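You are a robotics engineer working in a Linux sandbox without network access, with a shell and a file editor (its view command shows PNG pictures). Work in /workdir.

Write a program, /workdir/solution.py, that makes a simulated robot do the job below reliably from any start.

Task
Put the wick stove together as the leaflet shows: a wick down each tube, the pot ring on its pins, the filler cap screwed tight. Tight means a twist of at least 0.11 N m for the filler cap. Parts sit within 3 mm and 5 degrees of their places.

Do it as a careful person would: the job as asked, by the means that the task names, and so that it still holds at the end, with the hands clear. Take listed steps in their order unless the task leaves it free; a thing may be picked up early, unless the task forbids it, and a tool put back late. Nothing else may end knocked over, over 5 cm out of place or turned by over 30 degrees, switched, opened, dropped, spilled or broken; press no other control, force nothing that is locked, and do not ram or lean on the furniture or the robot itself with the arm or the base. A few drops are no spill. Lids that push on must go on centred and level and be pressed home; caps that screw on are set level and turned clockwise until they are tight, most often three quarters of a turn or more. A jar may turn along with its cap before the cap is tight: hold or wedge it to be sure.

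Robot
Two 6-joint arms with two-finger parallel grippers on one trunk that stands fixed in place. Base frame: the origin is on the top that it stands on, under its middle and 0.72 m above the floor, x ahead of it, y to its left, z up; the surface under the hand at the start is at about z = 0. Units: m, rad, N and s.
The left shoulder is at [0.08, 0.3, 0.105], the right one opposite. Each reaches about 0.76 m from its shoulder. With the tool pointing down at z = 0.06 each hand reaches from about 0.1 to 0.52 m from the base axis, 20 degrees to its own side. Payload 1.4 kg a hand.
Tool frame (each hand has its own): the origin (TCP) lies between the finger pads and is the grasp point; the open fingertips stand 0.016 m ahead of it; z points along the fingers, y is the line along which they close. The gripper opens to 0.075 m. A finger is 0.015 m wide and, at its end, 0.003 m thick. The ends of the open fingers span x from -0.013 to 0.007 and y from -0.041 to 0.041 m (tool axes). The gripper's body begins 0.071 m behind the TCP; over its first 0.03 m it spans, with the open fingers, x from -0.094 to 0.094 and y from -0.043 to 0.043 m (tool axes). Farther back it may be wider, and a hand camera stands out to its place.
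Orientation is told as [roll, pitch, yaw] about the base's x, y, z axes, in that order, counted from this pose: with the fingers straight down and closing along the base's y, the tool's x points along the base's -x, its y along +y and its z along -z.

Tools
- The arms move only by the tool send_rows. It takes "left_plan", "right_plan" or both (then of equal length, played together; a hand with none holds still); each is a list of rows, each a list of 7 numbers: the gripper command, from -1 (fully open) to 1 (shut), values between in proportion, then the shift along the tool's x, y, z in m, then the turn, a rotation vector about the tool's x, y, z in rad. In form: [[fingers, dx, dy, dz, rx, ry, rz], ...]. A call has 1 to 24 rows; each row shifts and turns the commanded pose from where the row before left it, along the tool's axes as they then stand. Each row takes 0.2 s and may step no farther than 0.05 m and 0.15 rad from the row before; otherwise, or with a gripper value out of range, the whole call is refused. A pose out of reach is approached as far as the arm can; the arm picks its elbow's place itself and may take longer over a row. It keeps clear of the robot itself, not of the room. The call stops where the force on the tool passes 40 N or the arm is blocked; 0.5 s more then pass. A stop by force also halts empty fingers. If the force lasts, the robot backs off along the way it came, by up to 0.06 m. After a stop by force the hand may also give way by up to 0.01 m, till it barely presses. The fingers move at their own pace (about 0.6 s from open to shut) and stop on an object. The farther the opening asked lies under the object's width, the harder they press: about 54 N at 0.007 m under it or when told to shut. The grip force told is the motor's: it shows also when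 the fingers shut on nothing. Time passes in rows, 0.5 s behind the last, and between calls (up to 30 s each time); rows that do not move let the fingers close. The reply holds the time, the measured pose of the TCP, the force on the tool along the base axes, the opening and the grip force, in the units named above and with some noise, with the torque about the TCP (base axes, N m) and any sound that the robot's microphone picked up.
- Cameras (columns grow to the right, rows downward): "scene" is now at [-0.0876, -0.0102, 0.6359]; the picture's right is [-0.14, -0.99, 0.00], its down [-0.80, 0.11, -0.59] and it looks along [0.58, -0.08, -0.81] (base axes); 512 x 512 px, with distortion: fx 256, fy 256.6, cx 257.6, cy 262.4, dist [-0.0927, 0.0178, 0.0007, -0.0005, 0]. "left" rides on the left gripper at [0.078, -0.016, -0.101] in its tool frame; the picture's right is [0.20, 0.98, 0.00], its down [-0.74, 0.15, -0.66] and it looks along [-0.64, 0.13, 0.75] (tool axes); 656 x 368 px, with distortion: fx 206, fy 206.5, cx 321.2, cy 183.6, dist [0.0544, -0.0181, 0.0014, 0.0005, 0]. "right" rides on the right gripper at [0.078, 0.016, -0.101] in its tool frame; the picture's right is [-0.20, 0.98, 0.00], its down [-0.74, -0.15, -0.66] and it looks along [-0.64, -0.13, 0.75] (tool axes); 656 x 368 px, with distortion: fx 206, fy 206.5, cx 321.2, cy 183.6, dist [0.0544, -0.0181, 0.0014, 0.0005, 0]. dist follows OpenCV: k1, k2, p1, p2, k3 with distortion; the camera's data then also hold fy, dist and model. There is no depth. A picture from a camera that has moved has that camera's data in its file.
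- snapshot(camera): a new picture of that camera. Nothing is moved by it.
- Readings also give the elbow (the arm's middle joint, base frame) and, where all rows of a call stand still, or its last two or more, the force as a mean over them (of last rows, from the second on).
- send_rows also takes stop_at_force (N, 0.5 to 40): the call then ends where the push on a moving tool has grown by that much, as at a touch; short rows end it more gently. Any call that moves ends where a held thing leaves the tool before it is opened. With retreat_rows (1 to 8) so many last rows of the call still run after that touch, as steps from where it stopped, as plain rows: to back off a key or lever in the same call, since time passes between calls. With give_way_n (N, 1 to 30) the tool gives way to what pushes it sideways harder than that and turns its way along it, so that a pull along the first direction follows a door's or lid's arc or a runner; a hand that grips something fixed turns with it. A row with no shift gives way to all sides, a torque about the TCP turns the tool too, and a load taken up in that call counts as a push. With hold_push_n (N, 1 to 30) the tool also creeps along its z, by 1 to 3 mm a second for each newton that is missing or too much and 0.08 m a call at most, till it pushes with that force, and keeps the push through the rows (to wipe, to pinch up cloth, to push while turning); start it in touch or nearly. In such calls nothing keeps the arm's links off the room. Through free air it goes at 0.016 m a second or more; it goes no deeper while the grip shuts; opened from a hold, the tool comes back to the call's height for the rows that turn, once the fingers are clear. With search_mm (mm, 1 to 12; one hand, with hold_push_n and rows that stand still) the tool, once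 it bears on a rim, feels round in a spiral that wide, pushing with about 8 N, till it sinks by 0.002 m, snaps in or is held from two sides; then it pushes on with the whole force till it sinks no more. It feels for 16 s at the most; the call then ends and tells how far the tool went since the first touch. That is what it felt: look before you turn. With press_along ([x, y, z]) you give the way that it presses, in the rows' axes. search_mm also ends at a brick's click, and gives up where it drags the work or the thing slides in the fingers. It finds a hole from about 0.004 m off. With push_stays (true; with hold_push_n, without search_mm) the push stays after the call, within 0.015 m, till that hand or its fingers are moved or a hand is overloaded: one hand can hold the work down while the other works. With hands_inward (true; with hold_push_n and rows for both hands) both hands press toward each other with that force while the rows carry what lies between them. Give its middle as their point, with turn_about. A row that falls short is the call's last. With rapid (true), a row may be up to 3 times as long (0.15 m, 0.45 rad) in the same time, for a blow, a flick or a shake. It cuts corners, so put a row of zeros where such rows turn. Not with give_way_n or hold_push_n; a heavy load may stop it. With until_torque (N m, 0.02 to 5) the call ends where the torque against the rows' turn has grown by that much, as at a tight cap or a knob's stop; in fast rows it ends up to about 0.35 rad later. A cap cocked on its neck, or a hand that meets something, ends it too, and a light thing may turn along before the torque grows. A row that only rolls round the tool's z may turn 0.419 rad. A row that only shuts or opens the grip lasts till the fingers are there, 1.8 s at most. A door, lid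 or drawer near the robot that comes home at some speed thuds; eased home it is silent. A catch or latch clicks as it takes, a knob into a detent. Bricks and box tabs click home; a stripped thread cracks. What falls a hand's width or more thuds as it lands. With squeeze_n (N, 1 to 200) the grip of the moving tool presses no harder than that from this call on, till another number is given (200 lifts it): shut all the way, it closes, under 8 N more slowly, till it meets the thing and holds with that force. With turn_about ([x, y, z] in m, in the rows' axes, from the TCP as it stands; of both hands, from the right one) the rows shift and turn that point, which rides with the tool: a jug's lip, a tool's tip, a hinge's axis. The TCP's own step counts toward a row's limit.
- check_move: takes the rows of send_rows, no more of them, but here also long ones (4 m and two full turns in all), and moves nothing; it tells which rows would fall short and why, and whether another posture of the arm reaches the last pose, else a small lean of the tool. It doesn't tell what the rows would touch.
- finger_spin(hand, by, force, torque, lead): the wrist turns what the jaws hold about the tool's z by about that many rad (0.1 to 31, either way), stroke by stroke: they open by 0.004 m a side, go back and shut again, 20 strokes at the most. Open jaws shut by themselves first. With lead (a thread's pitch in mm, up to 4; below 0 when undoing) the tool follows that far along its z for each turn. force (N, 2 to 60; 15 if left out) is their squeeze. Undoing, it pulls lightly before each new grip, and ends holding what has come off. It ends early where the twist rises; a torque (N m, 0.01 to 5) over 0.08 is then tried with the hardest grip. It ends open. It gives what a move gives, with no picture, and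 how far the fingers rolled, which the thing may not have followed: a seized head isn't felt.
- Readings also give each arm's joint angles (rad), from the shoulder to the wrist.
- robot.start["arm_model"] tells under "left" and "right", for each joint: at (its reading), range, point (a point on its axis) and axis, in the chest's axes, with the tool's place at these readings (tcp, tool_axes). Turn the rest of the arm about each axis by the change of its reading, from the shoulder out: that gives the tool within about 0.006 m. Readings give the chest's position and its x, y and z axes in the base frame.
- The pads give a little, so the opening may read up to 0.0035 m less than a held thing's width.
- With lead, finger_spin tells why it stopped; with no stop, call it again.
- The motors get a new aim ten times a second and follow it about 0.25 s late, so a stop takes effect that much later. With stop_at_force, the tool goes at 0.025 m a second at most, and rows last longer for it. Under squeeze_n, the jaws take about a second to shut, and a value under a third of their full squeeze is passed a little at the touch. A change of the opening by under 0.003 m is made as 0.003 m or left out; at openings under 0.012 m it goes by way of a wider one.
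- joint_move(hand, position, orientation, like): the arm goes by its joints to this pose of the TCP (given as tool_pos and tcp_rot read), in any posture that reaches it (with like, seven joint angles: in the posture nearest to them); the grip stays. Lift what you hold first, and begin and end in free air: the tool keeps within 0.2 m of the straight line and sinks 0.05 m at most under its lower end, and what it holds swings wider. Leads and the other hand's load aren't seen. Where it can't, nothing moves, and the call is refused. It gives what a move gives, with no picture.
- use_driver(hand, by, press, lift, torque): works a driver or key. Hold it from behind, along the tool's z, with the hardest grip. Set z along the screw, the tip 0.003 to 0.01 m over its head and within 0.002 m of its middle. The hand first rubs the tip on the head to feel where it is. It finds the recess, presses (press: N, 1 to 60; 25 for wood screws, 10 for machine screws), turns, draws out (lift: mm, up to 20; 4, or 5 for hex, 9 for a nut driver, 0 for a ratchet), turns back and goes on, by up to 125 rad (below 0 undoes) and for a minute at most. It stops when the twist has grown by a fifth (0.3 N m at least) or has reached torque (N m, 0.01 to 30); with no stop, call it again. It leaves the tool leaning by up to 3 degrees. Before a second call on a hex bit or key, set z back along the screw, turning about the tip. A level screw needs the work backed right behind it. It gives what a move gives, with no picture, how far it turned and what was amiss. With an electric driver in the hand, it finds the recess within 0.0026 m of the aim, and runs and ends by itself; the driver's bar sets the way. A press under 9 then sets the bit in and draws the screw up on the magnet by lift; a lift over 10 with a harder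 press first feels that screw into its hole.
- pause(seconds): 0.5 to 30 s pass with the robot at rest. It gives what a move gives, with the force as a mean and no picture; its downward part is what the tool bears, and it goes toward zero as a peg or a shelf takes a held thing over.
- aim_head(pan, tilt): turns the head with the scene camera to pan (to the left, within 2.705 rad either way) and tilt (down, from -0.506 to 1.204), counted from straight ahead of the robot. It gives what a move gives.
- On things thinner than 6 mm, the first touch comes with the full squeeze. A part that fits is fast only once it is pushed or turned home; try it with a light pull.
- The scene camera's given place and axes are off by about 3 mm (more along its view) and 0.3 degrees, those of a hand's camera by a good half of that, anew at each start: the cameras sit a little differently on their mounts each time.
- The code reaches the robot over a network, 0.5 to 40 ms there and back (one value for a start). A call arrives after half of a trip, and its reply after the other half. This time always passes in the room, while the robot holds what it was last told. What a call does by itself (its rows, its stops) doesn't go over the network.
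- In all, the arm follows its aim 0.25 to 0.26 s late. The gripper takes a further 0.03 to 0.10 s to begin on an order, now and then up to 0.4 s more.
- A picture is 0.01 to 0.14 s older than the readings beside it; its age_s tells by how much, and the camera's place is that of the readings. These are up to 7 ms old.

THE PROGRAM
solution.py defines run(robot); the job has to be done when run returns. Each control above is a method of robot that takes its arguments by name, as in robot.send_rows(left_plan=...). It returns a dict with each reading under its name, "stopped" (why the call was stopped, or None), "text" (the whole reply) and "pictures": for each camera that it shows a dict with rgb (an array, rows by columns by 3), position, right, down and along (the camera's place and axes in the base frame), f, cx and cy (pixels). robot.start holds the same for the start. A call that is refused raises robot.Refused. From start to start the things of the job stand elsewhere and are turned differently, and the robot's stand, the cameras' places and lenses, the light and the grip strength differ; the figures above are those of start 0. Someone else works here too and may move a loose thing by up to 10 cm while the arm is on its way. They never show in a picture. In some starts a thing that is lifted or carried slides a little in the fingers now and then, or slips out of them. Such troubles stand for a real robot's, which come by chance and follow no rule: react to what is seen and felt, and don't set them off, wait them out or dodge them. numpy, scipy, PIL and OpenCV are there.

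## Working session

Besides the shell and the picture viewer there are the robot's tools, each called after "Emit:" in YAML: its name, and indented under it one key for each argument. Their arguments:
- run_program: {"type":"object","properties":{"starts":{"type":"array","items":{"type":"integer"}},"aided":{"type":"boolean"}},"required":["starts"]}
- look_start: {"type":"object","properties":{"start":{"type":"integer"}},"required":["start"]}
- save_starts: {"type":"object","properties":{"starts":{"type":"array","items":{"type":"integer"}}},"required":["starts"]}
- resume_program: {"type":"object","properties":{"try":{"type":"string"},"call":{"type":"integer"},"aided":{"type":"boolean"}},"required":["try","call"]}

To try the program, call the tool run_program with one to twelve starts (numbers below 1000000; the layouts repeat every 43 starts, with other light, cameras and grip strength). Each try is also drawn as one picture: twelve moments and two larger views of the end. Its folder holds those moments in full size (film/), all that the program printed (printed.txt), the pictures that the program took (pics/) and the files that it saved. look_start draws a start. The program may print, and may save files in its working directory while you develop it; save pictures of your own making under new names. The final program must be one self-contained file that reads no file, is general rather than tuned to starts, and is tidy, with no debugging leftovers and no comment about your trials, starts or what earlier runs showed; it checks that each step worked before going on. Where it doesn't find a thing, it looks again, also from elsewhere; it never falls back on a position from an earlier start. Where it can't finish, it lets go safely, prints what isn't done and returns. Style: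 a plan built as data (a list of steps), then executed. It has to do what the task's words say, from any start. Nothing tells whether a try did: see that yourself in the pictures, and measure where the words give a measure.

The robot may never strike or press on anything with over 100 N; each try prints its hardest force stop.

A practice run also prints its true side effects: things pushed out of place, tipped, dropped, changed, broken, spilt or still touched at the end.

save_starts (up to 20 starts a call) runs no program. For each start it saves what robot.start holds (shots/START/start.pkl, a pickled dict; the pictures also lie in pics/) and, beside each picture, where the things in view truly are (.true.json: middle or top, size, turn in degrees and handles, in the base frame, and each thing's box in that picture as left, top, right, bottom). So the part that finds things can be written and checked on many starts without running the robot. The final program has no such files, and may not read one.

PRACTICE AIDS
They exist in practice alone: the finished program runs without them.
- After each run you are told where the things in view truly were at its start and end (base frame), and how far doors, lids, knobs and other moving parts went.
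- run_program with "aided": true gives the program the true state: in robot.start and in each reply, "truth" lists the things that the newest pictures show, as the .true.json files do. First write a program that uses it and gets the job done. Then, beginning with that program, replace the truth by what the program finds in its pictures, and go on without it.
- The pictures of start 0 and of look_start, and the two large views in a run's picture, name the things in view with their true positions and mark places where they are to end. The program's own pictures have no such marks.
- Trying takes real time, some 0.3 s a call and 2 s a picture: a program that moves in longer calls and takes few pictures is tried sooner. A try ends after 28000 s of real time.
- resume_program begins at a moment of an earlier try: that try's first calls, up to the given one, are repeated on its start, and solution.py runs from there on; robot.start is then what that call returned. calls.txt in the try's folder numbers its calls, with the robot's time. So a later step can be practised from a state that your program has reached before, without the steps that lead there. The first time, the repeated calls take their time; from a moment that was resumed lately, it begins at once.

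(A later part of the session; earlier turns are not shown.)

```bash
cd /workdir; cat src/a_geometry.py src/d_arm.py src/e_vision.py
```

```text
from collections import namedtuple
from functools import cached_property

import cv2
import numpy as np
from scipy.linalg import block_diag
from scipy.spatial.transform import Rotation

# ======================================================================================
# Geometry. A pose is a 4 x 4 matrix; lengths are in m, angles in rad.
# ======================================================================================

UP = np.array([0.0, 0.0, 1.0])
DEG = np.pi / 180
RANDOM = np.random.default_rng(0)


def rot(vector):
    return cv2.Rodrigues(np.asarray(vector, float))[0]


def rot_vector(matrix):
    return Rotation.from_matrix(matrix).as_rotvec()


def rot_x(angle):
    return rot([angle, 0, 0])


def rot_y(angle):
    return rot([0, angle, 0])


def rot_z(angle):
    return rot([0, 0, angle])


def pose_of(axes=None, place=(0, 0, 0)):
    pose = np.eye(4)
    if axes is not None:
        pose[:3, :3] = axes
    pose[:3, 3] = place
    return pose


def inverse(pose):
    return pose_of(pose[:3, :3].T, -pose[:3, :3].T @ pose[:3, 3])


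def carry(pose, points):
    return np.asarray(points, float) @ pose[:3, :3].T + pose[:3, 3]


def shifted(pose, by):
    return pose_of(pose[:3, :3], pose[:3, 3] + by)


def turned(pose, vector, about=None):
    """The pose turned by a rotation vector (outer axes) about a point, or its own origin."""
    about = pose[:3, 3] if about is None else np.asarray(about, float)
    turn = rot(vector)
    return pose_of(turn @ pose[:3, :3], about + turn @ (pose[:3, 3] - about))


def nudged(pose, step, about=None):
    """The pose shifted by step[:3] and turned by step[3:6], in the outer axes."""
    return shifted(turned(pose, step[3:6], about), step[:3])


def gap(start, end):
    """The step that nudges one pose onto another."""
    return np.r_[end[:3, 3] - start[:3, 3], rot_vector(end[:3, :3] @ start[:3, :3].T)]


def lever(offset):
    """Takes a small step about one point to the same step about a point that far from it."""
    matrix = np.eye(6)
    matrix[:3, 3:] = np.cross(np.eye(3), offset).T
    return matrix


def length(vector):
    return float(np.linalg.norm(vector))


def unit(vectors):
    vectors = np.asarray(vectors, float)
    return vectors / np.maximum(np.linalg.norm(vectors, axis=-1, keepdims=True), 1e-12)


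def heading(angle):
    angle = np.asarray(angle, float)
    return np.stack([np.cos(angle), np.sin(angle), np.zeros_like(angle)], -1)


def wrapped(angle, period=2 * np.pi):
    return (angle + period / 2) % period - period / 2


def swing(start, end):
    """The shortest rotation vector that takes one direction to another."""
    axis = np.cross(start, end)
    return unit(axis) * np.arctan2(length(axis), np.dot(start, end))


def tilt_of(pose):
    return float(np.arccos(np.clip(pose[2, 2], -1, 1)))


def yaw_of(pose):
    return float(np.arctan2(pose[1, 0], pose[0, 0]))
# ======================================================================================
# The arms: kinematics and the room that they take up.
# ======================================================================================

SIDES = {"left": 1.0, "right": -1.0}
TOOL_DOWN = np.diag([-1.0, 1.0, -1.0])
JOINT_RANGE = np.array([[-2.583, 3.019], [-1.536, 2.059], [0.035, 3.054],
                        [-1.536, 1.536], [0.035, 3.107], [-2.059, 2.059]])
UPPER_ARM, FOREARM, WRIST_DROP = 0.264, np.array([0.245, 0.0, 0.06]), 0.074
TCP_FROM_WRIST = np.array([0.044, 0.0, 0.1663])
FULL_OPENING = 0.075


def arm_foot(side):
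    return np.array([0.06, 0.3 * SIDES[side], 0.105])


def tool_axes(yaw, lean, roll=0.0):
    """Fingers leaning from straight down toward the heading yaw, rolled about their length."""
    return rot_z(yaw) @ rot_y(-lean) @ rot_z(roll) @ TOOL_DOWN


def links(side, joints):
    """The shoulder, elbow, forearm end and wrist, the six joints' axes, and the tool's pose."""
    sign = SIDES[side]
    plane = rot_z(-sign * joints[0])
    shoulder = arm_foot(side) + 0.02 * plane[:, 0]
    elbow = shoulder + plane @ rot_y(joints[1]) @ (UPPER_ARM * UP)
    end = elbow + plane @ rot_y(joints[1] + joints[2] - np.pi / 2) @ FOREARM
    pitched = plane @ rot_y(joints[1] + joints[2] + joints[3] - np.pi)
    wrist = end - WRIST_DROP * pitched[:, 2]
    axes = pitched @ rot_x(sign * (joints[4] - np.pi / 2)) @ rot_z(sign * joints[5]) @ TOOL_DOWN
    joint_axes = np.array([-sign * UP, plane[:, 1], plane[:, 1], plane[:, 1],
                           sign * pitched[:, 0], -sign * axes[:, 2]])
    return np.array([shoulder, elbow, end, wrist]), joint_axes, pose_of(axes, wrist + axes @ TCP_FROM_WRIST)


def tool_at(side, joints):
    return links(side, joints)[2]


def joints_for(side, tool):
    """The joint angles that give a tool pose, or None where it is out of reach."""
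    sign = SIDES[side]
    wrist = tool[:3, 3] - tool[:3, :3] @ TCP_FROM_WRIST - arm_foot(side)
    bearing = np.arctan2(wrist[1], wrist[0])
    rest = rot_z(-bearing) @ tool[:3, :3] @ TOOL_DOWN
    pitch = np.arctan2(rest[0, 2], rest[2, 2])
    out = np.hypot(wrist[0], wrist[1]) - 0.02 + WRIST_DROP * np.sin(pitch)
    up = wrist[2] + WRIST_DROP * np.cos(pitch)
    span = np.hypot(out, up)
    cosine = (UPPER_ARM ** 2 + span ** 2 - FOREARM @ FOREARM) / (2 * UPPER_ARM * span)
    if abs(cosine) > 1:
        return None
    shoulder = np.arctan2(out, up) - np.arccos(cosine)
    rise = np.arctan2(up - UPPER_ARM * np.cos(shoulder), out - UPPER_ARM * np.sin(shoulder))
    elbow = np.arctan2(FOREARM[2], FOREARM[0]) - rise - shoulder + np.pi / 2
    return np.array([-sign * bearing, shoulder, elbow, pitch - shoulder - elbow + np.pi,
                     np.pi / 2 - sign * np.arcsin(np.clip(rest[1, 2], -1, 1)),
                     sign * np.arctan2(rest[1, 0], rest[1, 1])])


def joint_room(joints):
    """How far the nearest joint is from its end, or the arm from being stretched out; below zero if a joint is past it."""
    bend = joints[2] - np.arctan2(FOREARM[2], FOREARM[0])
    return float(min((joints - JOINT_RANGE[:, 0]).min(), (JOINT_RANGE[:, 1] - joints).min(), 0.3 * bend * abs(bend)))


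def finger_section(z):
    """A finger's span in the tool's x, and its thickness, at a place along the tool's z."""
    back = np.interp(z, [-0.052, -0.04, 0.012, 0.019], [-0.094, -0.059, -0.012, -0.005])
    front = np.interp(z, [-0.07, 0.012, 0.019], [0.009, 0.007, 0.004])
    return back, front, np.interp(z, [-0.052, -0.01, 0.019], [0.025, 0.007, 0.003])


def _finger_balls():
    balls = [(-0.089, y, -0.059, 0.011) for y in (0.006, 0.022)]
    for z in (0.0165, 0.012, 0.006, 0.0, -0.007, -0.014, -0.022, -0.031, -0.042, -0.056):
        back, front, thick = finger_section(z)
        count = int(np.ceil((front - back - thick) / max(0.005, 0.7 * thick))) + 1
        balls += [(x, thick / 2, z, thick / 2) for x in np.linspace(back + thick / 2, front - thick / 2, count)]
    return np.array(balls)


def _palm_balls(side):
    balls = [(x, y, -0.08, 0.016) for x in np.linspace(-0.084, -0.004, 5) for y in (-0.032, -0.011, 0.011, 0.032)]
    balls += [(-0.044, 0, z, 0.035) for z in (-0.115, -0.14, -0.165, -0.19)]
    balls += [(-0.082, y, -0.1, 0.019) for y in (-0.008, 0.008)]
    camera = np.array([0.086, -0.018 * SIDES[side], -0.11])
    balls += [(*(camera + share * (np.array([-0.012, 0, -0.125]) - camera)), 0.008) for share in (0.25, 0.4, 0.55, 0.7, 0.85)]
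    return np.array(balls + [(*camera, 0.02)])


FINGER_CORNERS = np.array([(-0.0278, 0.0375, -0.012), (-0.0087, 0.0375, 0.0135), (-0.0023, 0.0375, 0.0165),
                           (0.0065, 0.0388, 0.0188), (0.0061, 0.0441, -0.008)])
OPEN_FINGERS = Outline([FINGER_CORNERS, FINGER_CORNERS * [1, -1, 1]])
FINGER_BALLS = _finger_balls()
PALM_BALLS = {side: _palm_balls(side) for side in SIDES}
SHOULDER_BALLS = np.array([(*(arm_foot(side) - drop * UP), 0.072) for side in SIDES for drop in (0, 0.05)])


def hand_balls(side, opening):
    """Balls (x, y, z, radius) that fill the fingers and the gripper's body, in the tool frame."""
    finger = FINGER_BALLS + [0, opening / 2, 0, 0]
    return np.vstack([finger, finger * [1, -1, 1, 1], PALM_BALLS[side]])


def carry_balls(pose, balls):
    return np.c_[carry(pose, balls[:, :3]), balls[:, 3]]


def link_balls(side, joints):
    """Balls along the upper arm, and along the forearm and wrist."""
    (shoulder, elbow, end, wrist), joint_axes, _ = links(side, joints)
    share = np.linspace(0, 1, 7)[:, None]
    upper = np.c_[shoulder + share * (elbow - shoulder), [0.05, 0.04, 0.036, 0.036, 0.038, 0.045, 0.052]]
    knee = elbow + 0.06 * unit(np.cross(end - elbow, joint_axes[1]))
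    fore = np.c_[knee + share * (end - knee), [0.05, 0.04, 0.034, 0.032, 0.032, 0.036, 0.042]]
    return upper, np.vstack([fore, np.r_[wrist + 0.055 * SIDES[side] * joint_axes[4], 0.038]])
# ======================================================================================
# Vision: laying a shape's edges onto those in a picture.
# ======================================================================================

Trace = namedtuple("Trace", "pixels normals looks weights slopes")
Match = namedtuple("Match", "pose pull firmness score extent evidence")
CHANCE_SCORE, CLEAR_SCORE, EDGE_NOISE = 0.3, 0.43, 1.0


def likeness(rgb):
    """One value for each look. Their differences don't depend on the light's strength or colour."""
    r, g, b = np.moveaxis(np.log(np.maximum(rgb, 0) + 8), -1, 0)
    grey, light = -2 * np.abs(r - b), (r + g + b) / 3
    return np.stack([-np.maximum(np.maximum(r, g), b), (g + b) / 2 - r, r - 1.8 * g + 0.8 * b, g - b, -b, b,
                     grey, (b + grey) / 2, r + g - b, grey - light, light, light], -1)


class Picture:
    def __init__(self, shot):
        axes = Rotation.from_matrix(np.c_[shot["right"], shot["down"], shot["along"]]).as_matrix()
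        self.told = pose_of(axes, shot["position"])
        self.rgb = cv2.GaussianBlur(np.asarray(shot["rgb"], np.float32), (0, 0), 0.6)
        self.focal, self.centre = np.array([shot["f"], shot["fy"]]), np.array([shot["cx"], shot["cy"]]) - 0.5
        self.bend = shot["dist"]
        self.level, self.maps = np.median(likeness(self.rgb[::4, ::4])[..., CORD]), {}

    def pixels(self, camera, points):
        """Where points show; NaN for those that lie outside the picture."""
        seen = carry(inverse(camera), points)
        x, y = np.moveaxis(seen[..., :2] / np.maximum(seen[..., 2:], 1e-6), -1, 0)
        k1, k2, p1, p2, _ = self.bend
        r2 = x * x + y * y
        scale = 1 + k1 * r2 + k2 * r2 * r2
        pixels = self.centre + self.focal * np.stack([x * scale + 2 * p1 * x * y + p2 * (r2 + 2 * x * x),
                                                      y * scale + 2 * p2 * x * y + p1 * (r2 + 2 * y * y)], -1)
        inside = (r2 < 3.6) & (pixels > 3).all(axis=-1) & (pixels < np.array(self.rgb.shape[1::-1]) - 4).all(axis=-1)
        return np.where(inside[..., None], pixels, np.nan)

    def trace(self, camera, shape, pose, hides=None):
        """A shape's visible edges, and how their pixels move with a small step of its pose."""
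        points, along, outward, looks = shape.edges(carry(inverse(pose), camera[:3, 3]))
        points = carry(pose, points)
        around = self.pixels(camera, points[:, None] + 1e-4 * np.eye(4, 3, -1))
        seen = ~np.isnan(around).any(axis=(1, 2))
        if hides:
            seen[seen] = ~hides(points[seen])
        points, looks, pixels = points[seen], looks[seen], around[seen, 0]
        slopes = (around[seen, 1:] - around[seen, :1]).transpose(0, 2, 1) / 1e-4
        along, outward = (np.einsum("nij,nj->ni", slopes @ pose[:3, :3], vectors[seen]) for vectors in (along, outward))
        normals = unit(along[:, ::-1] * [1, -1])
        normals *= np.where((normals * outward).sum(axis=1) < 0, -1, 1)[:, None]
        slopes = np.concatenate([slopes, np.cross((points - pose[:3, 3])[:, None], slopes)], axis=2)
        return Trace(pixels, normals, looks, np.minimum(np.linalg.norm(along, axis=1) / 3, 1), slopes)

    def agreement(self, trace, moves, blur):
        """For each set of moves of a trace's pixels, how much edge of the right look lies under it."""
        if blur not in self.maps:
            self.maps[blur] = likeness(cv2.GaussianBlur(self.rgb, (0, 0), 0.6 * blur)).astype(np.float16)
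        height, width = self.rgb.shape[:2]
        sides = []
        for side in (-blur, blur):
            spots = (trace.pixels + side * trace.normals + 0.5 + moves).astype(np.int32)
            sides.append(self.maps[blur][spots[..., 1].clip(0, height - 1), spots[..., 0].clip(0, width - 1), trace.looks])
        contrasts = np.subtract(*sides, dtype=np.float32)
        return np.tanh(np.where(trace.looks >= ANY, np.abs(contrasts), contrasts) / 0.4) @ trace.weights

    def edges_across(self, trace, reach):
        """How far out along each normal the picture's edges lie, and how well they have the look."""
        steps = np.arange(-reach - 2.5, reach + 2.6, 0.5)
        profile = 0
        for aside in (-1, 0, 1):
            line = trace.pixels + aside * trace.normals[:, ::-1] * [1, -1]
            spots = (line[:, None] + steps[:, None] * trace.normals[:, None]).astype(np.float32)
            profile = profile + cv2.remap(self.rgb, spots, None, cv2.INTER_CUBIC, borderMode=cv2.BORDER_REPLICATE) / 3
        rise = np.linalg.norm(profile[:, 5:-3] - profile[:, 3:-5], axis=-1)
        before, here, after = rise[:, :-2], rise[:, 1:-1], rise[:, 2:]
        offsets = steps[5:-5] + np.clip(0.25 * (before - after) / np.minimum(before - 2 * here + after, -1e-6), -1, 1)
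        values = likeness(profile)
        contrasts = values[:, 2:-8] - values[:, 8:-2]
        contrasts[..., ANY] = np.abs(contrasts[..., [DARK, PALE, ANY]]).max(axis=-1)
        contrasts[..., CORD] = contrasts[..., ANY] * np.interp(values[:, 2:-8, CORD] - self.level, [-0.9, -0.5], [0, 1])
        contrasts[..., WHITE] = contrasts[..., PALE] * np.interp(values[:, 2:-8, GREY], [-1.3, -0.9], [0, 1])
        contrasts[..., STEEL] = np.maximum(contrasts[..., ANY], contrasts[..., GREY])
        clear = np.maximum(contrasts[np.arange(len(profile)), :, trace.looks] - 0.03, 0)
        return offsets, ((here >= before) & (here > after)) * np.tanh(clear / 0.2) * np.tanh(here / 5)


def thinned(trace, count):
    keep = np.unique(np.linspace(0, len(trace.looks) - 1, count).astype(int))
    trace = Trace(*(column[keep] for column in trace))
    return trace._replace(weights=trace.weights / trace.weights.sum())


def likely_steps(picture, trace, spread):
    """The few steps, within a spread, after which the edges lie best; found by a narrowing random search."""
    values, vectors = np.linalg.eigh(spread)
    root = vectors * np.sqrt(np.maximum(values, 0))
    trace = thinned(trace, 90)
    slopes = (trace.slopes @ root).astype(np.float32)
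    sway = np.sqrt((slopes ** 2).sum(axis=1).mean(axis=0))
    if length(sway) < 1.5:
        return [np.zeros(6)]
    tries = RANDOM.normal(size=(int(np.clip(250 * length(sway), 600, 4000)), 6))
    for blur, keep in ((4, 80), (2.5, 40), (1.5, 20), (1.5, 20)):
        moves = (tries.astype(np.float32) @ slopes.reshape(-1, 6).T).reshape(len(tries), -1, 2)
        best = tries[np.argsort(0.004 * (tries ** 2).sum(axis=1) - picture.agreement(trace, moves, blur))[:keep]]
        tries = np.r_[best, np.repeat(best, 16, axis=0)
                      + RANDOM.normal(size=(16 * keep, 6)) * np.minimum(0.5 * blur / (sway + 1e-9), 0.5)]
    picked = [best[0]]
    for step in best:
        if len(picked) < 3 and all(length((step - other) * sway) > 3 for other in picked):
            picked.append(step)
    return [root @ step for step in picked]


def polish(picture, trace_at, pose, spread, step):
    """Draws the edges onto the picture's from a first step on, held by the spread about the pose."""
    for width in (3.0, 2.0, 1.4, 1.0, 0.9, 0.8):
        trace = trace_at(nudged(pose, step))
        if trace.weights.sum() < 3:
            return None
        offsets, strengths = picture.edges_across(trace, np.ceil(2 * width))
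        strengths = strengths * np.exp(-0.5 * (offsets / width) ** 2)
        offsets = offsets[np.arange(len(offsets)), strengths.argmax(axis=1)]
        weights = strengths.max(axis=1) * trace.weights
        slopes = np.einsum("ni,nij->nj", trace.normals, trace.slopes)
        firmness = (slopes.T * weights) @ slopes / EDGE_NOISE ** 2
        pull = np.linalg.solve(np.eye(6) + firmness @ spread, (slopes.T * weights) @ offsets / EDGE_NOISE ** 2 + firmness @ step)
        step = spread @ pull
    extent, worth = trace.weights.sum(), weights.sum() - 0.4 * pull @ step
    return Match(nudged(pose, step), pull, firmness, worth / extent, extent, worth - CHANCE_SCORE * extent)


def is_fair(match):
    """Whether a match is better than chance; the less outline shows, the better it has to lie."""
    return match is not None and match.score > CHANCE_SCORE + 2.5 / match.extent


def is_clear(match):
    return match is not None and match.score > CLEAR_SCORE + 3 / match.extent


def fit(picture, camera, shape, pose, spread, hides):
    """The best match of a shape that is expected at a pose, with that covariance; None if out of sight."""
    def trace_at(where):
        return picture.trace(camera, shape, where, hides)

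    trace = trace_at(pose)
    if trace.weights.sum() < 3:
        return None
    matches = [polish(picture, trace_at, pose, spread, step) for step in likely_steps(picture, trace, spread)]
    return max(filter(None, matches), default=None, key=lambda match: match.evidence)
```

```bash
cd /workdir; cat src/f_belief.py src/g_hand.py src/h_bench.py
```

```text
# ======================================================================================
# Belief. The arms and cameras aren't quite where they are read, so one Kalman filter
# learns their errors together with the poses of the things.
# ======================================================================================


def doubt(shift, turn, lift=None, spin=None):
    """Standard deviations of a pose: mm sideways, degrees of tilt, mm upward, degrees about z."""
    return np.r_[1e-3 * np.array([shift, shift, shift if lift is None else lift]),
                 DEG * np.array([turn, turn, turn if spin is None else spin])]


SIGHTING_NOISE = np.diag(doubt(0.25, 0.18) ** 2)


class Belief:
    def __init__(self):
        self.spread = np.zeros((0, 0))
        self.members = []

    def enrol(self, member, doubts):
        self.members.append(member)
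        self.spread = block_diag(self.spread, np.diag(doubts ** 2))
        return slice(len(self.spread) - len(doubts), len(self.spread))

    def loosen(self, slot, leeway, keep=1.0):
        self.spread[slot] *= np.reshape(keep, (-1, 1))
        self.spread[:, slot] *= keep
        self.spread[slot, slot] += leeway @ leeway.T

    def spread_of(self, slopes):
        return slopes @ self.spread @ slopes.T + SIGHTING_NOISE

    def learn(self, slopes, match):
        gain = self.spread @ slopes.T
        change = gain @ match.pull
        self.spread -= gain @ np.linalg.solve(np.eye(6) + match.firmness @ self.spread_of(slopes), match.firmness) @ gain.T
        self.spread = (self.spread + self.spread.T) / 2
        for member in self.members:
            member.correct(change[member.slot])

    def insist(self, slopes, step, doubts):
        """Learns that what the slopes tell of is off by a step, give or take the doubts."""
        firmness = np.diag(doubts ** -2)
        pull = np.linalg.solve(np.eye(6) + firmness @ self.spread_of(slopes), firmness @ step)
        self.learn(slopes, Match(None, pull, firmness, 1, 0, 0))


class Body:
    """Something with an uncertain pose that rides on a parent, or on the robot's base."""

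    def __init__(self, belief, parent, pose, doubts):
        self.belief, self.parent, self.pose = belief, parent, pose
        self.slot = belief.enrol(self, doubts)

    def parent_frame(self):
        return self.parent.frame() if self.parent else np.eye(4)

    def frame(self):
        return self.parent_frame() @ self.pose

    def sway(self, at):
        """How each error in the belief moves the body, as a step about a point."""
        slopes = self.parent.sway(at) if self.parent else np.zeros((6, len(self.belief.spread)))
        axes = self.parent_frame()[:3, :3]
        slopes[:, self.slot] += lever(at - self.frame()[:3, 3]) @ block_diag(axes, axes)
        return slopes

    def correct(self, step):
        self.pose = nudged(self.pose, step)

    def leeway(self, doubts):
        return np.diag(doubts)

    def loosen(self, doubts):
        self.belief.loosen(self.slot, self.leeway(doubts))

    def put(self, parent, frame, doubts):
        """Forgets what was known, and takes the body to be at a frame."""
        self.parent = parent
        self.pose = inverse(self.parent_frame()) @ frame
        self.belief.loosen(self.slot, self.leeway(doubts), keep=0.0)

    def ride(self, parent):
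        """Changes the parent and keeps what is known."""
        frame = self.frame()
        slopes = self.sway(frame[:3, 3]) - parent.sway(frame[:3, 3])
        self.parent, self.pose = parent, inverse(parent.frame()) @ frame
        back = parent.frame()[:3, :3].T
        change = np.eye(len(self.belief.spread))
        change[self.slot] = block_diag(back, back) @ slopes
        self.belief.spread = change @ self.belief.spread @ change.T


class Thing(Body):
    def __init__(self, belief, name, shape, kind=None):
        super().__init__(belief, None, np.eye(4), doubt(0, 0))
        self.name, self.shape, self.kind = name, shape, kind
        self.known = self.fitted = False
        self.missed_at = np.full(3, np.inf)

    def held(self):
        return isinstance(self.parent, Arm)

    def leeway(self, doubts):
        """The steps that it may have made. It turns about its middle, or about where it is pinched."""
        pivot = self.parent.hold.pinch if self.held() else carry(self.pose, self.shape.middle)
        return lever(self.pose[:3, 3] - pivot) * doubts

    def middle(self):
        return carry(self.frame(), self.shape.middle)

    def hull(self):
        return carry(self.frame(), self.shape.hull)
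# ======================================================================================
# Driving an arm. Poses and joints here are the true ones, as far as the belief knows them.
# ======================================================================================

FOOT_DOUBT = doubt(12, 0.6, 6, 0.3)
OFFSET_DOUBT = np.array([1.0, 0.6, 0.6, 3.0, 3.0, 3.5]) * DEG
PLAY_DOUBT = np.array([0.12, 0.08, 0.1, 0.2, 0.2, 0.2]) * DEG
ROW_SHIFT, ROW_TURN, ROWS_A_CALL, SHUT = 0.035, 0.12, 24, 1.0
MOST_STRAIN = 0.014


class Setback(Exception):
    """Something didn't go as meant; the step looks again and tries anew."""


def eased(count):
    """Shares of a way for its rows, so that it begins and ends slowly."""
    ramp = np.minimum(np.minimum(np.arange(count + 2), np.arange(count + 2)[::-1]) * 0.4 + 0.3, 1)
    return np.cumsum(ramp) / ramp.sum()


def straight(start, end, pace):
    """Poses along a line, about a pace apart."""
    step = gap(start, end)
    return [nudged(start, share * step) for share in eased(int(max(length(step[:3]) / pace, length(step[3:]) / (5 * pace))))]


class Arm:
    def __init__(self, robot, belief, side):
        self.robot, self.belief, self.side = robot, belief, side
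        self.errors = np.zeros(18)
        self.slot = belief.enrol(self, np.r_[FOOT_DOUBT, OFFSET_DOUBT, PLAY_DOUBT])
        self.read(robot.start)
        self.aim, self.fingers, self.sag = self.told, -1.0, 0.0
        self.partner = self.load = self.hold = None
        self.mishaps, self.failed_holds = [], 0
        self.camera = Body(belief, self, inverse(self.told) @ Picture(robot.start["pictures"][side]).told, doubt(2, 0.25))

    def read(self, reply):
        axes = Rotation.from_euler("xyz", reply[f"{self.side}_tcp_rot"]).as_matrix() @ TOOL_DOWN
        self.told = pose_of(axes, reply[f"{self.side}_tool_pos"])
        self.motors = np.delete(reply[f"{self.side}_joint angles"], 2)
        self.opening = reply[f"{self.side}_gripper_width"]
        self.twist = reply[f"{self.side}_wrist_torque"][2]
        self.correct(0.0)

    def correct(self, change):
        self.errors = self.errors + change
        self.foot = nudged(np.eye(4), self.errors[:6], arm_foot(self.side))
        self.offsets = self.errors[6:12] + self.errors[12:]
        self.joints = self.motors + self.offsets
        self.tool = self.tool_at(self.joints) @ inverse(tool_at(self.side, self.motors)) @ self.told

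    def frame(self):
        return self.tool

    def sway(self, at):
        (shoulder, elbow, end, wrist), axes, _ = links(self.side, self.joints)
        pivots = carry(self.foot, [arm_foot(self.side), shoulder, elbow, end, wrist, wrist])
        by_joints = np.c_[np.cross(axes, at - pivots), axes].T
        slopes = np.zeros((6, len(self.belief.spread)))
        slopes[:, self.slot] = np.c_[lever(at - pivots[0]), by_joints, by_joints]
        return slopes

    def pinch(self):
        return carry(self.tool, self.hold.pinch)

    def tool_at(self, joints):
        return self.foot @ tool_at(self.side, joints)

    def joints_for(self, tool, room=0.02):
        """The joints for a tool pose, or None unless they all keep that much room."""
        joints = joints_for(self.side, inverse(self.foot) @ tool)
        return joints if joints is not None and self.room(joints) > room else None

    def room(self, joints):
        return joint_room(joints - self.offsets)

    def wariness(self, joints):
        """A cost for postures like those in which the step has already gone wrong."""
        return sum(2 * np.exp(-length(joints - mishap) / 0.35) for mishap in self.mishaps)

    def limb_balls(self, joints):
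        return [carry_balls(self.foot, balls) for balls in link_balls(self.side, joints)]

    def balls(self, joints=None, opening=None):
        joints, tool = (self.joints, self.tool) if joints is None else (joints, self.tool_at(joints))
        return np.vstack([carry_balls(tool, hand_balls(self.side, opening or self.opening)), *self.limb_balls(joints)])

    def send(self, aims, **options):
        """Leads the commanded pose through the aims, a row for each."""
        for first in range(0, len(aims), ROWS_A_CALL):
            rows, begin, before, lag = [], self.aim, self.motors, gap(self.told, self.aim)
            for aim in aims[first:first + ROWS_A_CALL]:
                step = inverse(self.aim) @ aim
                rows.append([float(value) for value in (self.fingers, *step[:3, 3], *rot_vector(step[:3, :3]))])
                self.aim = aim
            try:
                reply = self.robot.send_rows(**{f"{self.side}_plan": rows}, **options)
            except self.robot.Refused as refusal:
                self.aim = begin
                raise Setback(f"the {self.side} arm refused: {refusal}")
            self.read(reply)
            self.partner.read(reply)
            self.moved(np.abs(self.motors - before).max())
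            if reply["stopped"]:
                self.aim = self.told
                return reply["stopped"]
            if "out of reach" in reply["text"]:
                self.aim = nudged(self.told, lag)
                raise Setback(f"the {self.side} arm fell short")
        return None

    def moved(self, travel):
        keep = 0.92 * np.exp(-travel / 0.4)
        doubts = np.r_[min(travel, 1) * 0.02 * np.r_[FOOT_DOUBT, OFFSET_DOUBT], np.sqrt(1 - keep ** 2) * PLAY_DOUBT]
        self.belief.loosen(self.slot, np.diag(doubts), np.r_[np.ones(12), np.full(6, keep)])
        self.correct(np.r_[np.zeros(12), (keep - 1) * self.errors[12:]])

    def must(self, stopped):
        if stopped:
            raise Setback(f"the {self.side} arm stopped: {stopped}")

    def follow(self, path):
        """Goes along straight lines in joint space, aiming as much higher as its load makes it sag."""
        begin = shifted(self.aim, -self.sag * UP)
        aims, start = [], joints_for(self.side, begin)
        if start is None:
            aims, start = straight(begin, tool_at(self.side, self.motors), 0.02), self.motors
        for end in np.array(path) - self.offsets:
            poses = [tool_at(self.side, joints) for joints in np.linspace(start, end, 9)]
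            steps = np.array([gap(*pair) for pair in zip(poses, poses[1:])])
            count = 8 * max(np.linalg.norm(steps[:, :3], axis=1).max() / ROW_SHIFT,
                            np.linalg.norm(steps[:, 3:], axis=1).max() / ROW_TURN)
            aims += [tool_at(self.side, start + share * (end - start)) for share in eased(int(np.ceil(count)))]
            start = end
        self.must(self.send([shifted(aim, self.sag * UP) for aim in aims + aims[-1:]]))

    def aim_for(self, tool):
        """The command for a tool pose nearby, allowing for how the arm now trails its command."""
        joints = self.joints_for(tool, room=0.0)
        if joints is None:
            raise Setback(f"a pose is out of the {self.side} arm's reach")
        return nudged(self.aim, gap(self.told, tool_at(self.side, joints - self.offsets)))

    def glide(self, tool, pace=0.012):
        aims = straight(self.aim, self.aim_for(tool), pace)
        self.must(self.send(aims + aims[-1:]))

    def settle(self, tool, within, point=(0, 0, 0)):
        """Takes up what the soft joints leave, till a point of the tool is that near its place."""
        begin, place = self.aim, self.tool[:3, 3]
        for _ in range(4):
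            miss = carry(tool, point) - carry(self.tool, point)
            if length(gap(self.tool, tool)[3:]) > 1.2 * DEG:
                self.glide(tool)
            elif length(miss * [1, 1, 0.5]) > within:
                self.glide(shifted(self.tool, 0.8 * miss))
            if length(gap(begin, self.aim)[:3] - (self.tool[:3, 3] - place)) > MOST_STRAIN:
                self.send([begin] * 3)
                raise Setback(f"something is in the way of the {self.side} hand")

    def orbit(self, centre, angle, row, **options):
        """Turns the hand about the upright line through a point, by about so much in each row."""
        angles = np.linspace(0, angle, 2 + int(abs(angle) / row))[1:]
        aims = [self.aim_for(turned(self.tool, share * UP, centre)) for share in angles]
        return self.send(aims + aims[-1:], **options)

    def grips(self):
        """Whether the shut fingers stand as far apart as what they are to hold."""
        return max(0.0015, self.hold.grip.width - 0.0045) < self.opening < self.hold.grip.width + 0.003

    def open(self, opening):
        self.fingers = 1 - 2 * min(opening / FULL_OPENING, 1)
        self.send([self.aim] * 2)

    def shut(self, squeeze):
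        self.fingers = SHUT
        self.send([self.aim] * 4, squeeze_n=squeeze)
# ======================================================================================
# The bench: all that is known of the scene, and the looks that keep it up to date.
# ======================================================================================

LEAST_EXTENT, SHADE_OF_FINGERS = 12, 0.012
SHIFTED, UNSETTLED, PUSHED = doubt(10, 6, 4), doubt(1.5, 3, 5), doubt(8, 0, 0, 5)
SLID_IN_HAND = np.array([0.003, 0.0003, 0.004, 1.5 * DEG, 8 * DEG, 1.5 * DEG])


class Bench:
    def __init__(self, robot):
        self.robot, self.belief = robot, Belief()
        self.arms = [Arm(robot, self.belief, side) for side in SIDES]
        self.arms[0].partner, self.arms[1].partner = self.arms[::-1]
        self.head = Body(self.belief, None, Picture(robot.start["pictures"]["scene"]).told, doubt(3.5, 0.35))
        self.board, self.stove = Thing(self.belief, "board", BOARD), Thing(self.belief, "stove", STOVE)
        self.parts = [Thing(self.belief, step.name, KINDS[step.name].shape, KINDS[step.name]) for step in PLAN]
        self.searching, self.fallen = True, None

    def things(self, but=()):
        return [thing for thing in (self.stove, self.board, *self.parts) if thing.known and thing not in but]

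    def solids(self, but=(), extra=()):
        return Solids([(thing.frame(), thing.shape.solids) for thing in self.things(but)]
                      + [(np.eye(4), ROBOT_STAND[1:]), *extra])

    def screen(self, camera, things):
        """A test for the points of some things that the arms or other things hide from a camera."""
        eye, solids = camera.frame()[:3, 3], self.solids(things)
        balls = np.vstack([arm.balls() for arm in self.arms])
        balls = balls[np.linalg.norm(balls[:, :3] - eye, axis=1) > balls[:, 3] + 0.015] + [0, 0, 0, 0.0015]
        pinches = [thing.parent.pinch() for thing in things if thing.held()]

        def hides(points):
            shaded = [np.linalg.norm(points - pinch, axis=1) < SHADE_OF_FINGERS for pinch in pinches]
            return np.any([solids.hide(eye, points, 0.0015), balls_hide(balls, eye, points), *shaded], axis=0)
        return hides

    def shoot(self, camera):
        name = "scene" if camera is self.head else camera.parent.side
        return Picture(self.robot.snapshot(camera=name)["pictures"][name])

    def sight_fingers(self, picture, arm):
        """Learns from the open fingers how the hand's camera sits on its mount."""
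        slopes = arm.sway(arm.tool[:3, 3]) - arm.camera.sway(arm.tool[:3, 3])
        match = fit(picture, arm.camera.frame(), OPEN_FINGERS, arm.tool, self.belief.spread_of(slopes), None)
        if match and match.score > 0.55:
            self.belief.learn(slopes, match)

    def match(self, picture, camera, thing, frame, slack=doubt(0, 0)):
        slopes = thing.sway(frame[:3, 3]) - camera.sway(frame[:3, 3])
        own = slopes[:, thing.slot] @ thing.leeway(slack)
        return fit(picture, camera.frame(), thing.shape, frame, self.belief.spread_of(slopes) + own @ own.T,
                   self.screen(camera, [thing]))

    def sight(self, picture, camera, thing, slack=None, other=None):
        """Matches a thing and learns from it: True if it is there, False if not, None if it is out of sight.

        With a slack, it may have moved by about that much, unless another picture and its camera speak against that."""
        frame = thing.frame()
        match = self.match(picture, camera, thing, frame)
        if match is None or match.extent < LEAST_EXTENT:
            return None
        moved = None if slack is None else self.match(picture, camera, thing, frame, slack)
        if is_clear(moved) and moved.score > match.score + 0.08:
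            seconds = [self.match(*other, thing, pose, 0.25 * slack) for pose in (moved.pose, frame) if other]
            gain = seconds[0].evidence - seconds[1].evidence if seconds and all(seconds) else 0.0
            if moved.evidence - match.evidence + gain > 2:
                thing.loosen(slack)
                match = moved
        if not is_fair(match):
            return False
        self.belief.learn(thing.sway(frame[:3, 3]) - camera.sway(frame[:3, 3]), match)
        return True

    def look(self, camera):
        """Takes a picture and learns from the fingers, the stove and the board in it."""
        picture = self.shoot(camera)
        if camera is not self.head and camera.parent.opening > FULL_OPENING - 0.0004:
            self.sight_fingers(picture, camera.parent)
        self.stove.loosen(doubt(0.1, 0, 0, 0.05))
        self.sight(picture, camera, self.stove, PUSHED)
        self.sight(picture, camera, self.board)
        return picture

    def slack_of(self, part):
        if part.held():
            return SLID_IN_HAND
        return UNSETTLED if part.parent is self.stove or part.shape is WICK else SHIFTED

    def sees(self, camera, part):
        return self.sight(self.look(camera), camera, part, self.slack_of(part))

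    def either_sees(self, part):
        """As sees, with both hands. If the part seems to one of them to have moved, the other has its say."""
        shots = [(self.look(arm.camera), arm.camera) for arm in sorted(self.arms, key=lambda arm: arm is not part.parent)]
        sightings = {self.sight(*shot, part, self.slack_of(part), other) for shot, other in (shots, shots[::-1])}
        return max(sightings - {None}, default=None)


class Look:
    """A picture that is kept for a search, with its camera's pose as seen from the board."""

    def __init__(self, bench, camera, picture, sought):
        self.picture, self.board, self.close = picture, bench.board, camera is not bench.head
        self.from_board = inverse(bench.board.frame()) @ camera.frame()
        slopes = bench.board.sway(np.zeros(3)) - camera.sway(np.zeros(3))
        self.spread = slopes @ bench.belief.spread @ slopes.T
        self.hides = bench.screen(camera, sought)
        self.leads = {}

    @property
    def view(self):
        return self.board.frame() @ self.from_board

    def shows(self, points):
        near = np.linalg.norm(points - self.view[:3, 3], axis=1) < (0.43 if self.close else np.inf)
        return near & ~np.isnan(self.picture.pixels(self.view, points)[:, 0]) & ~self.hides(points)
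```

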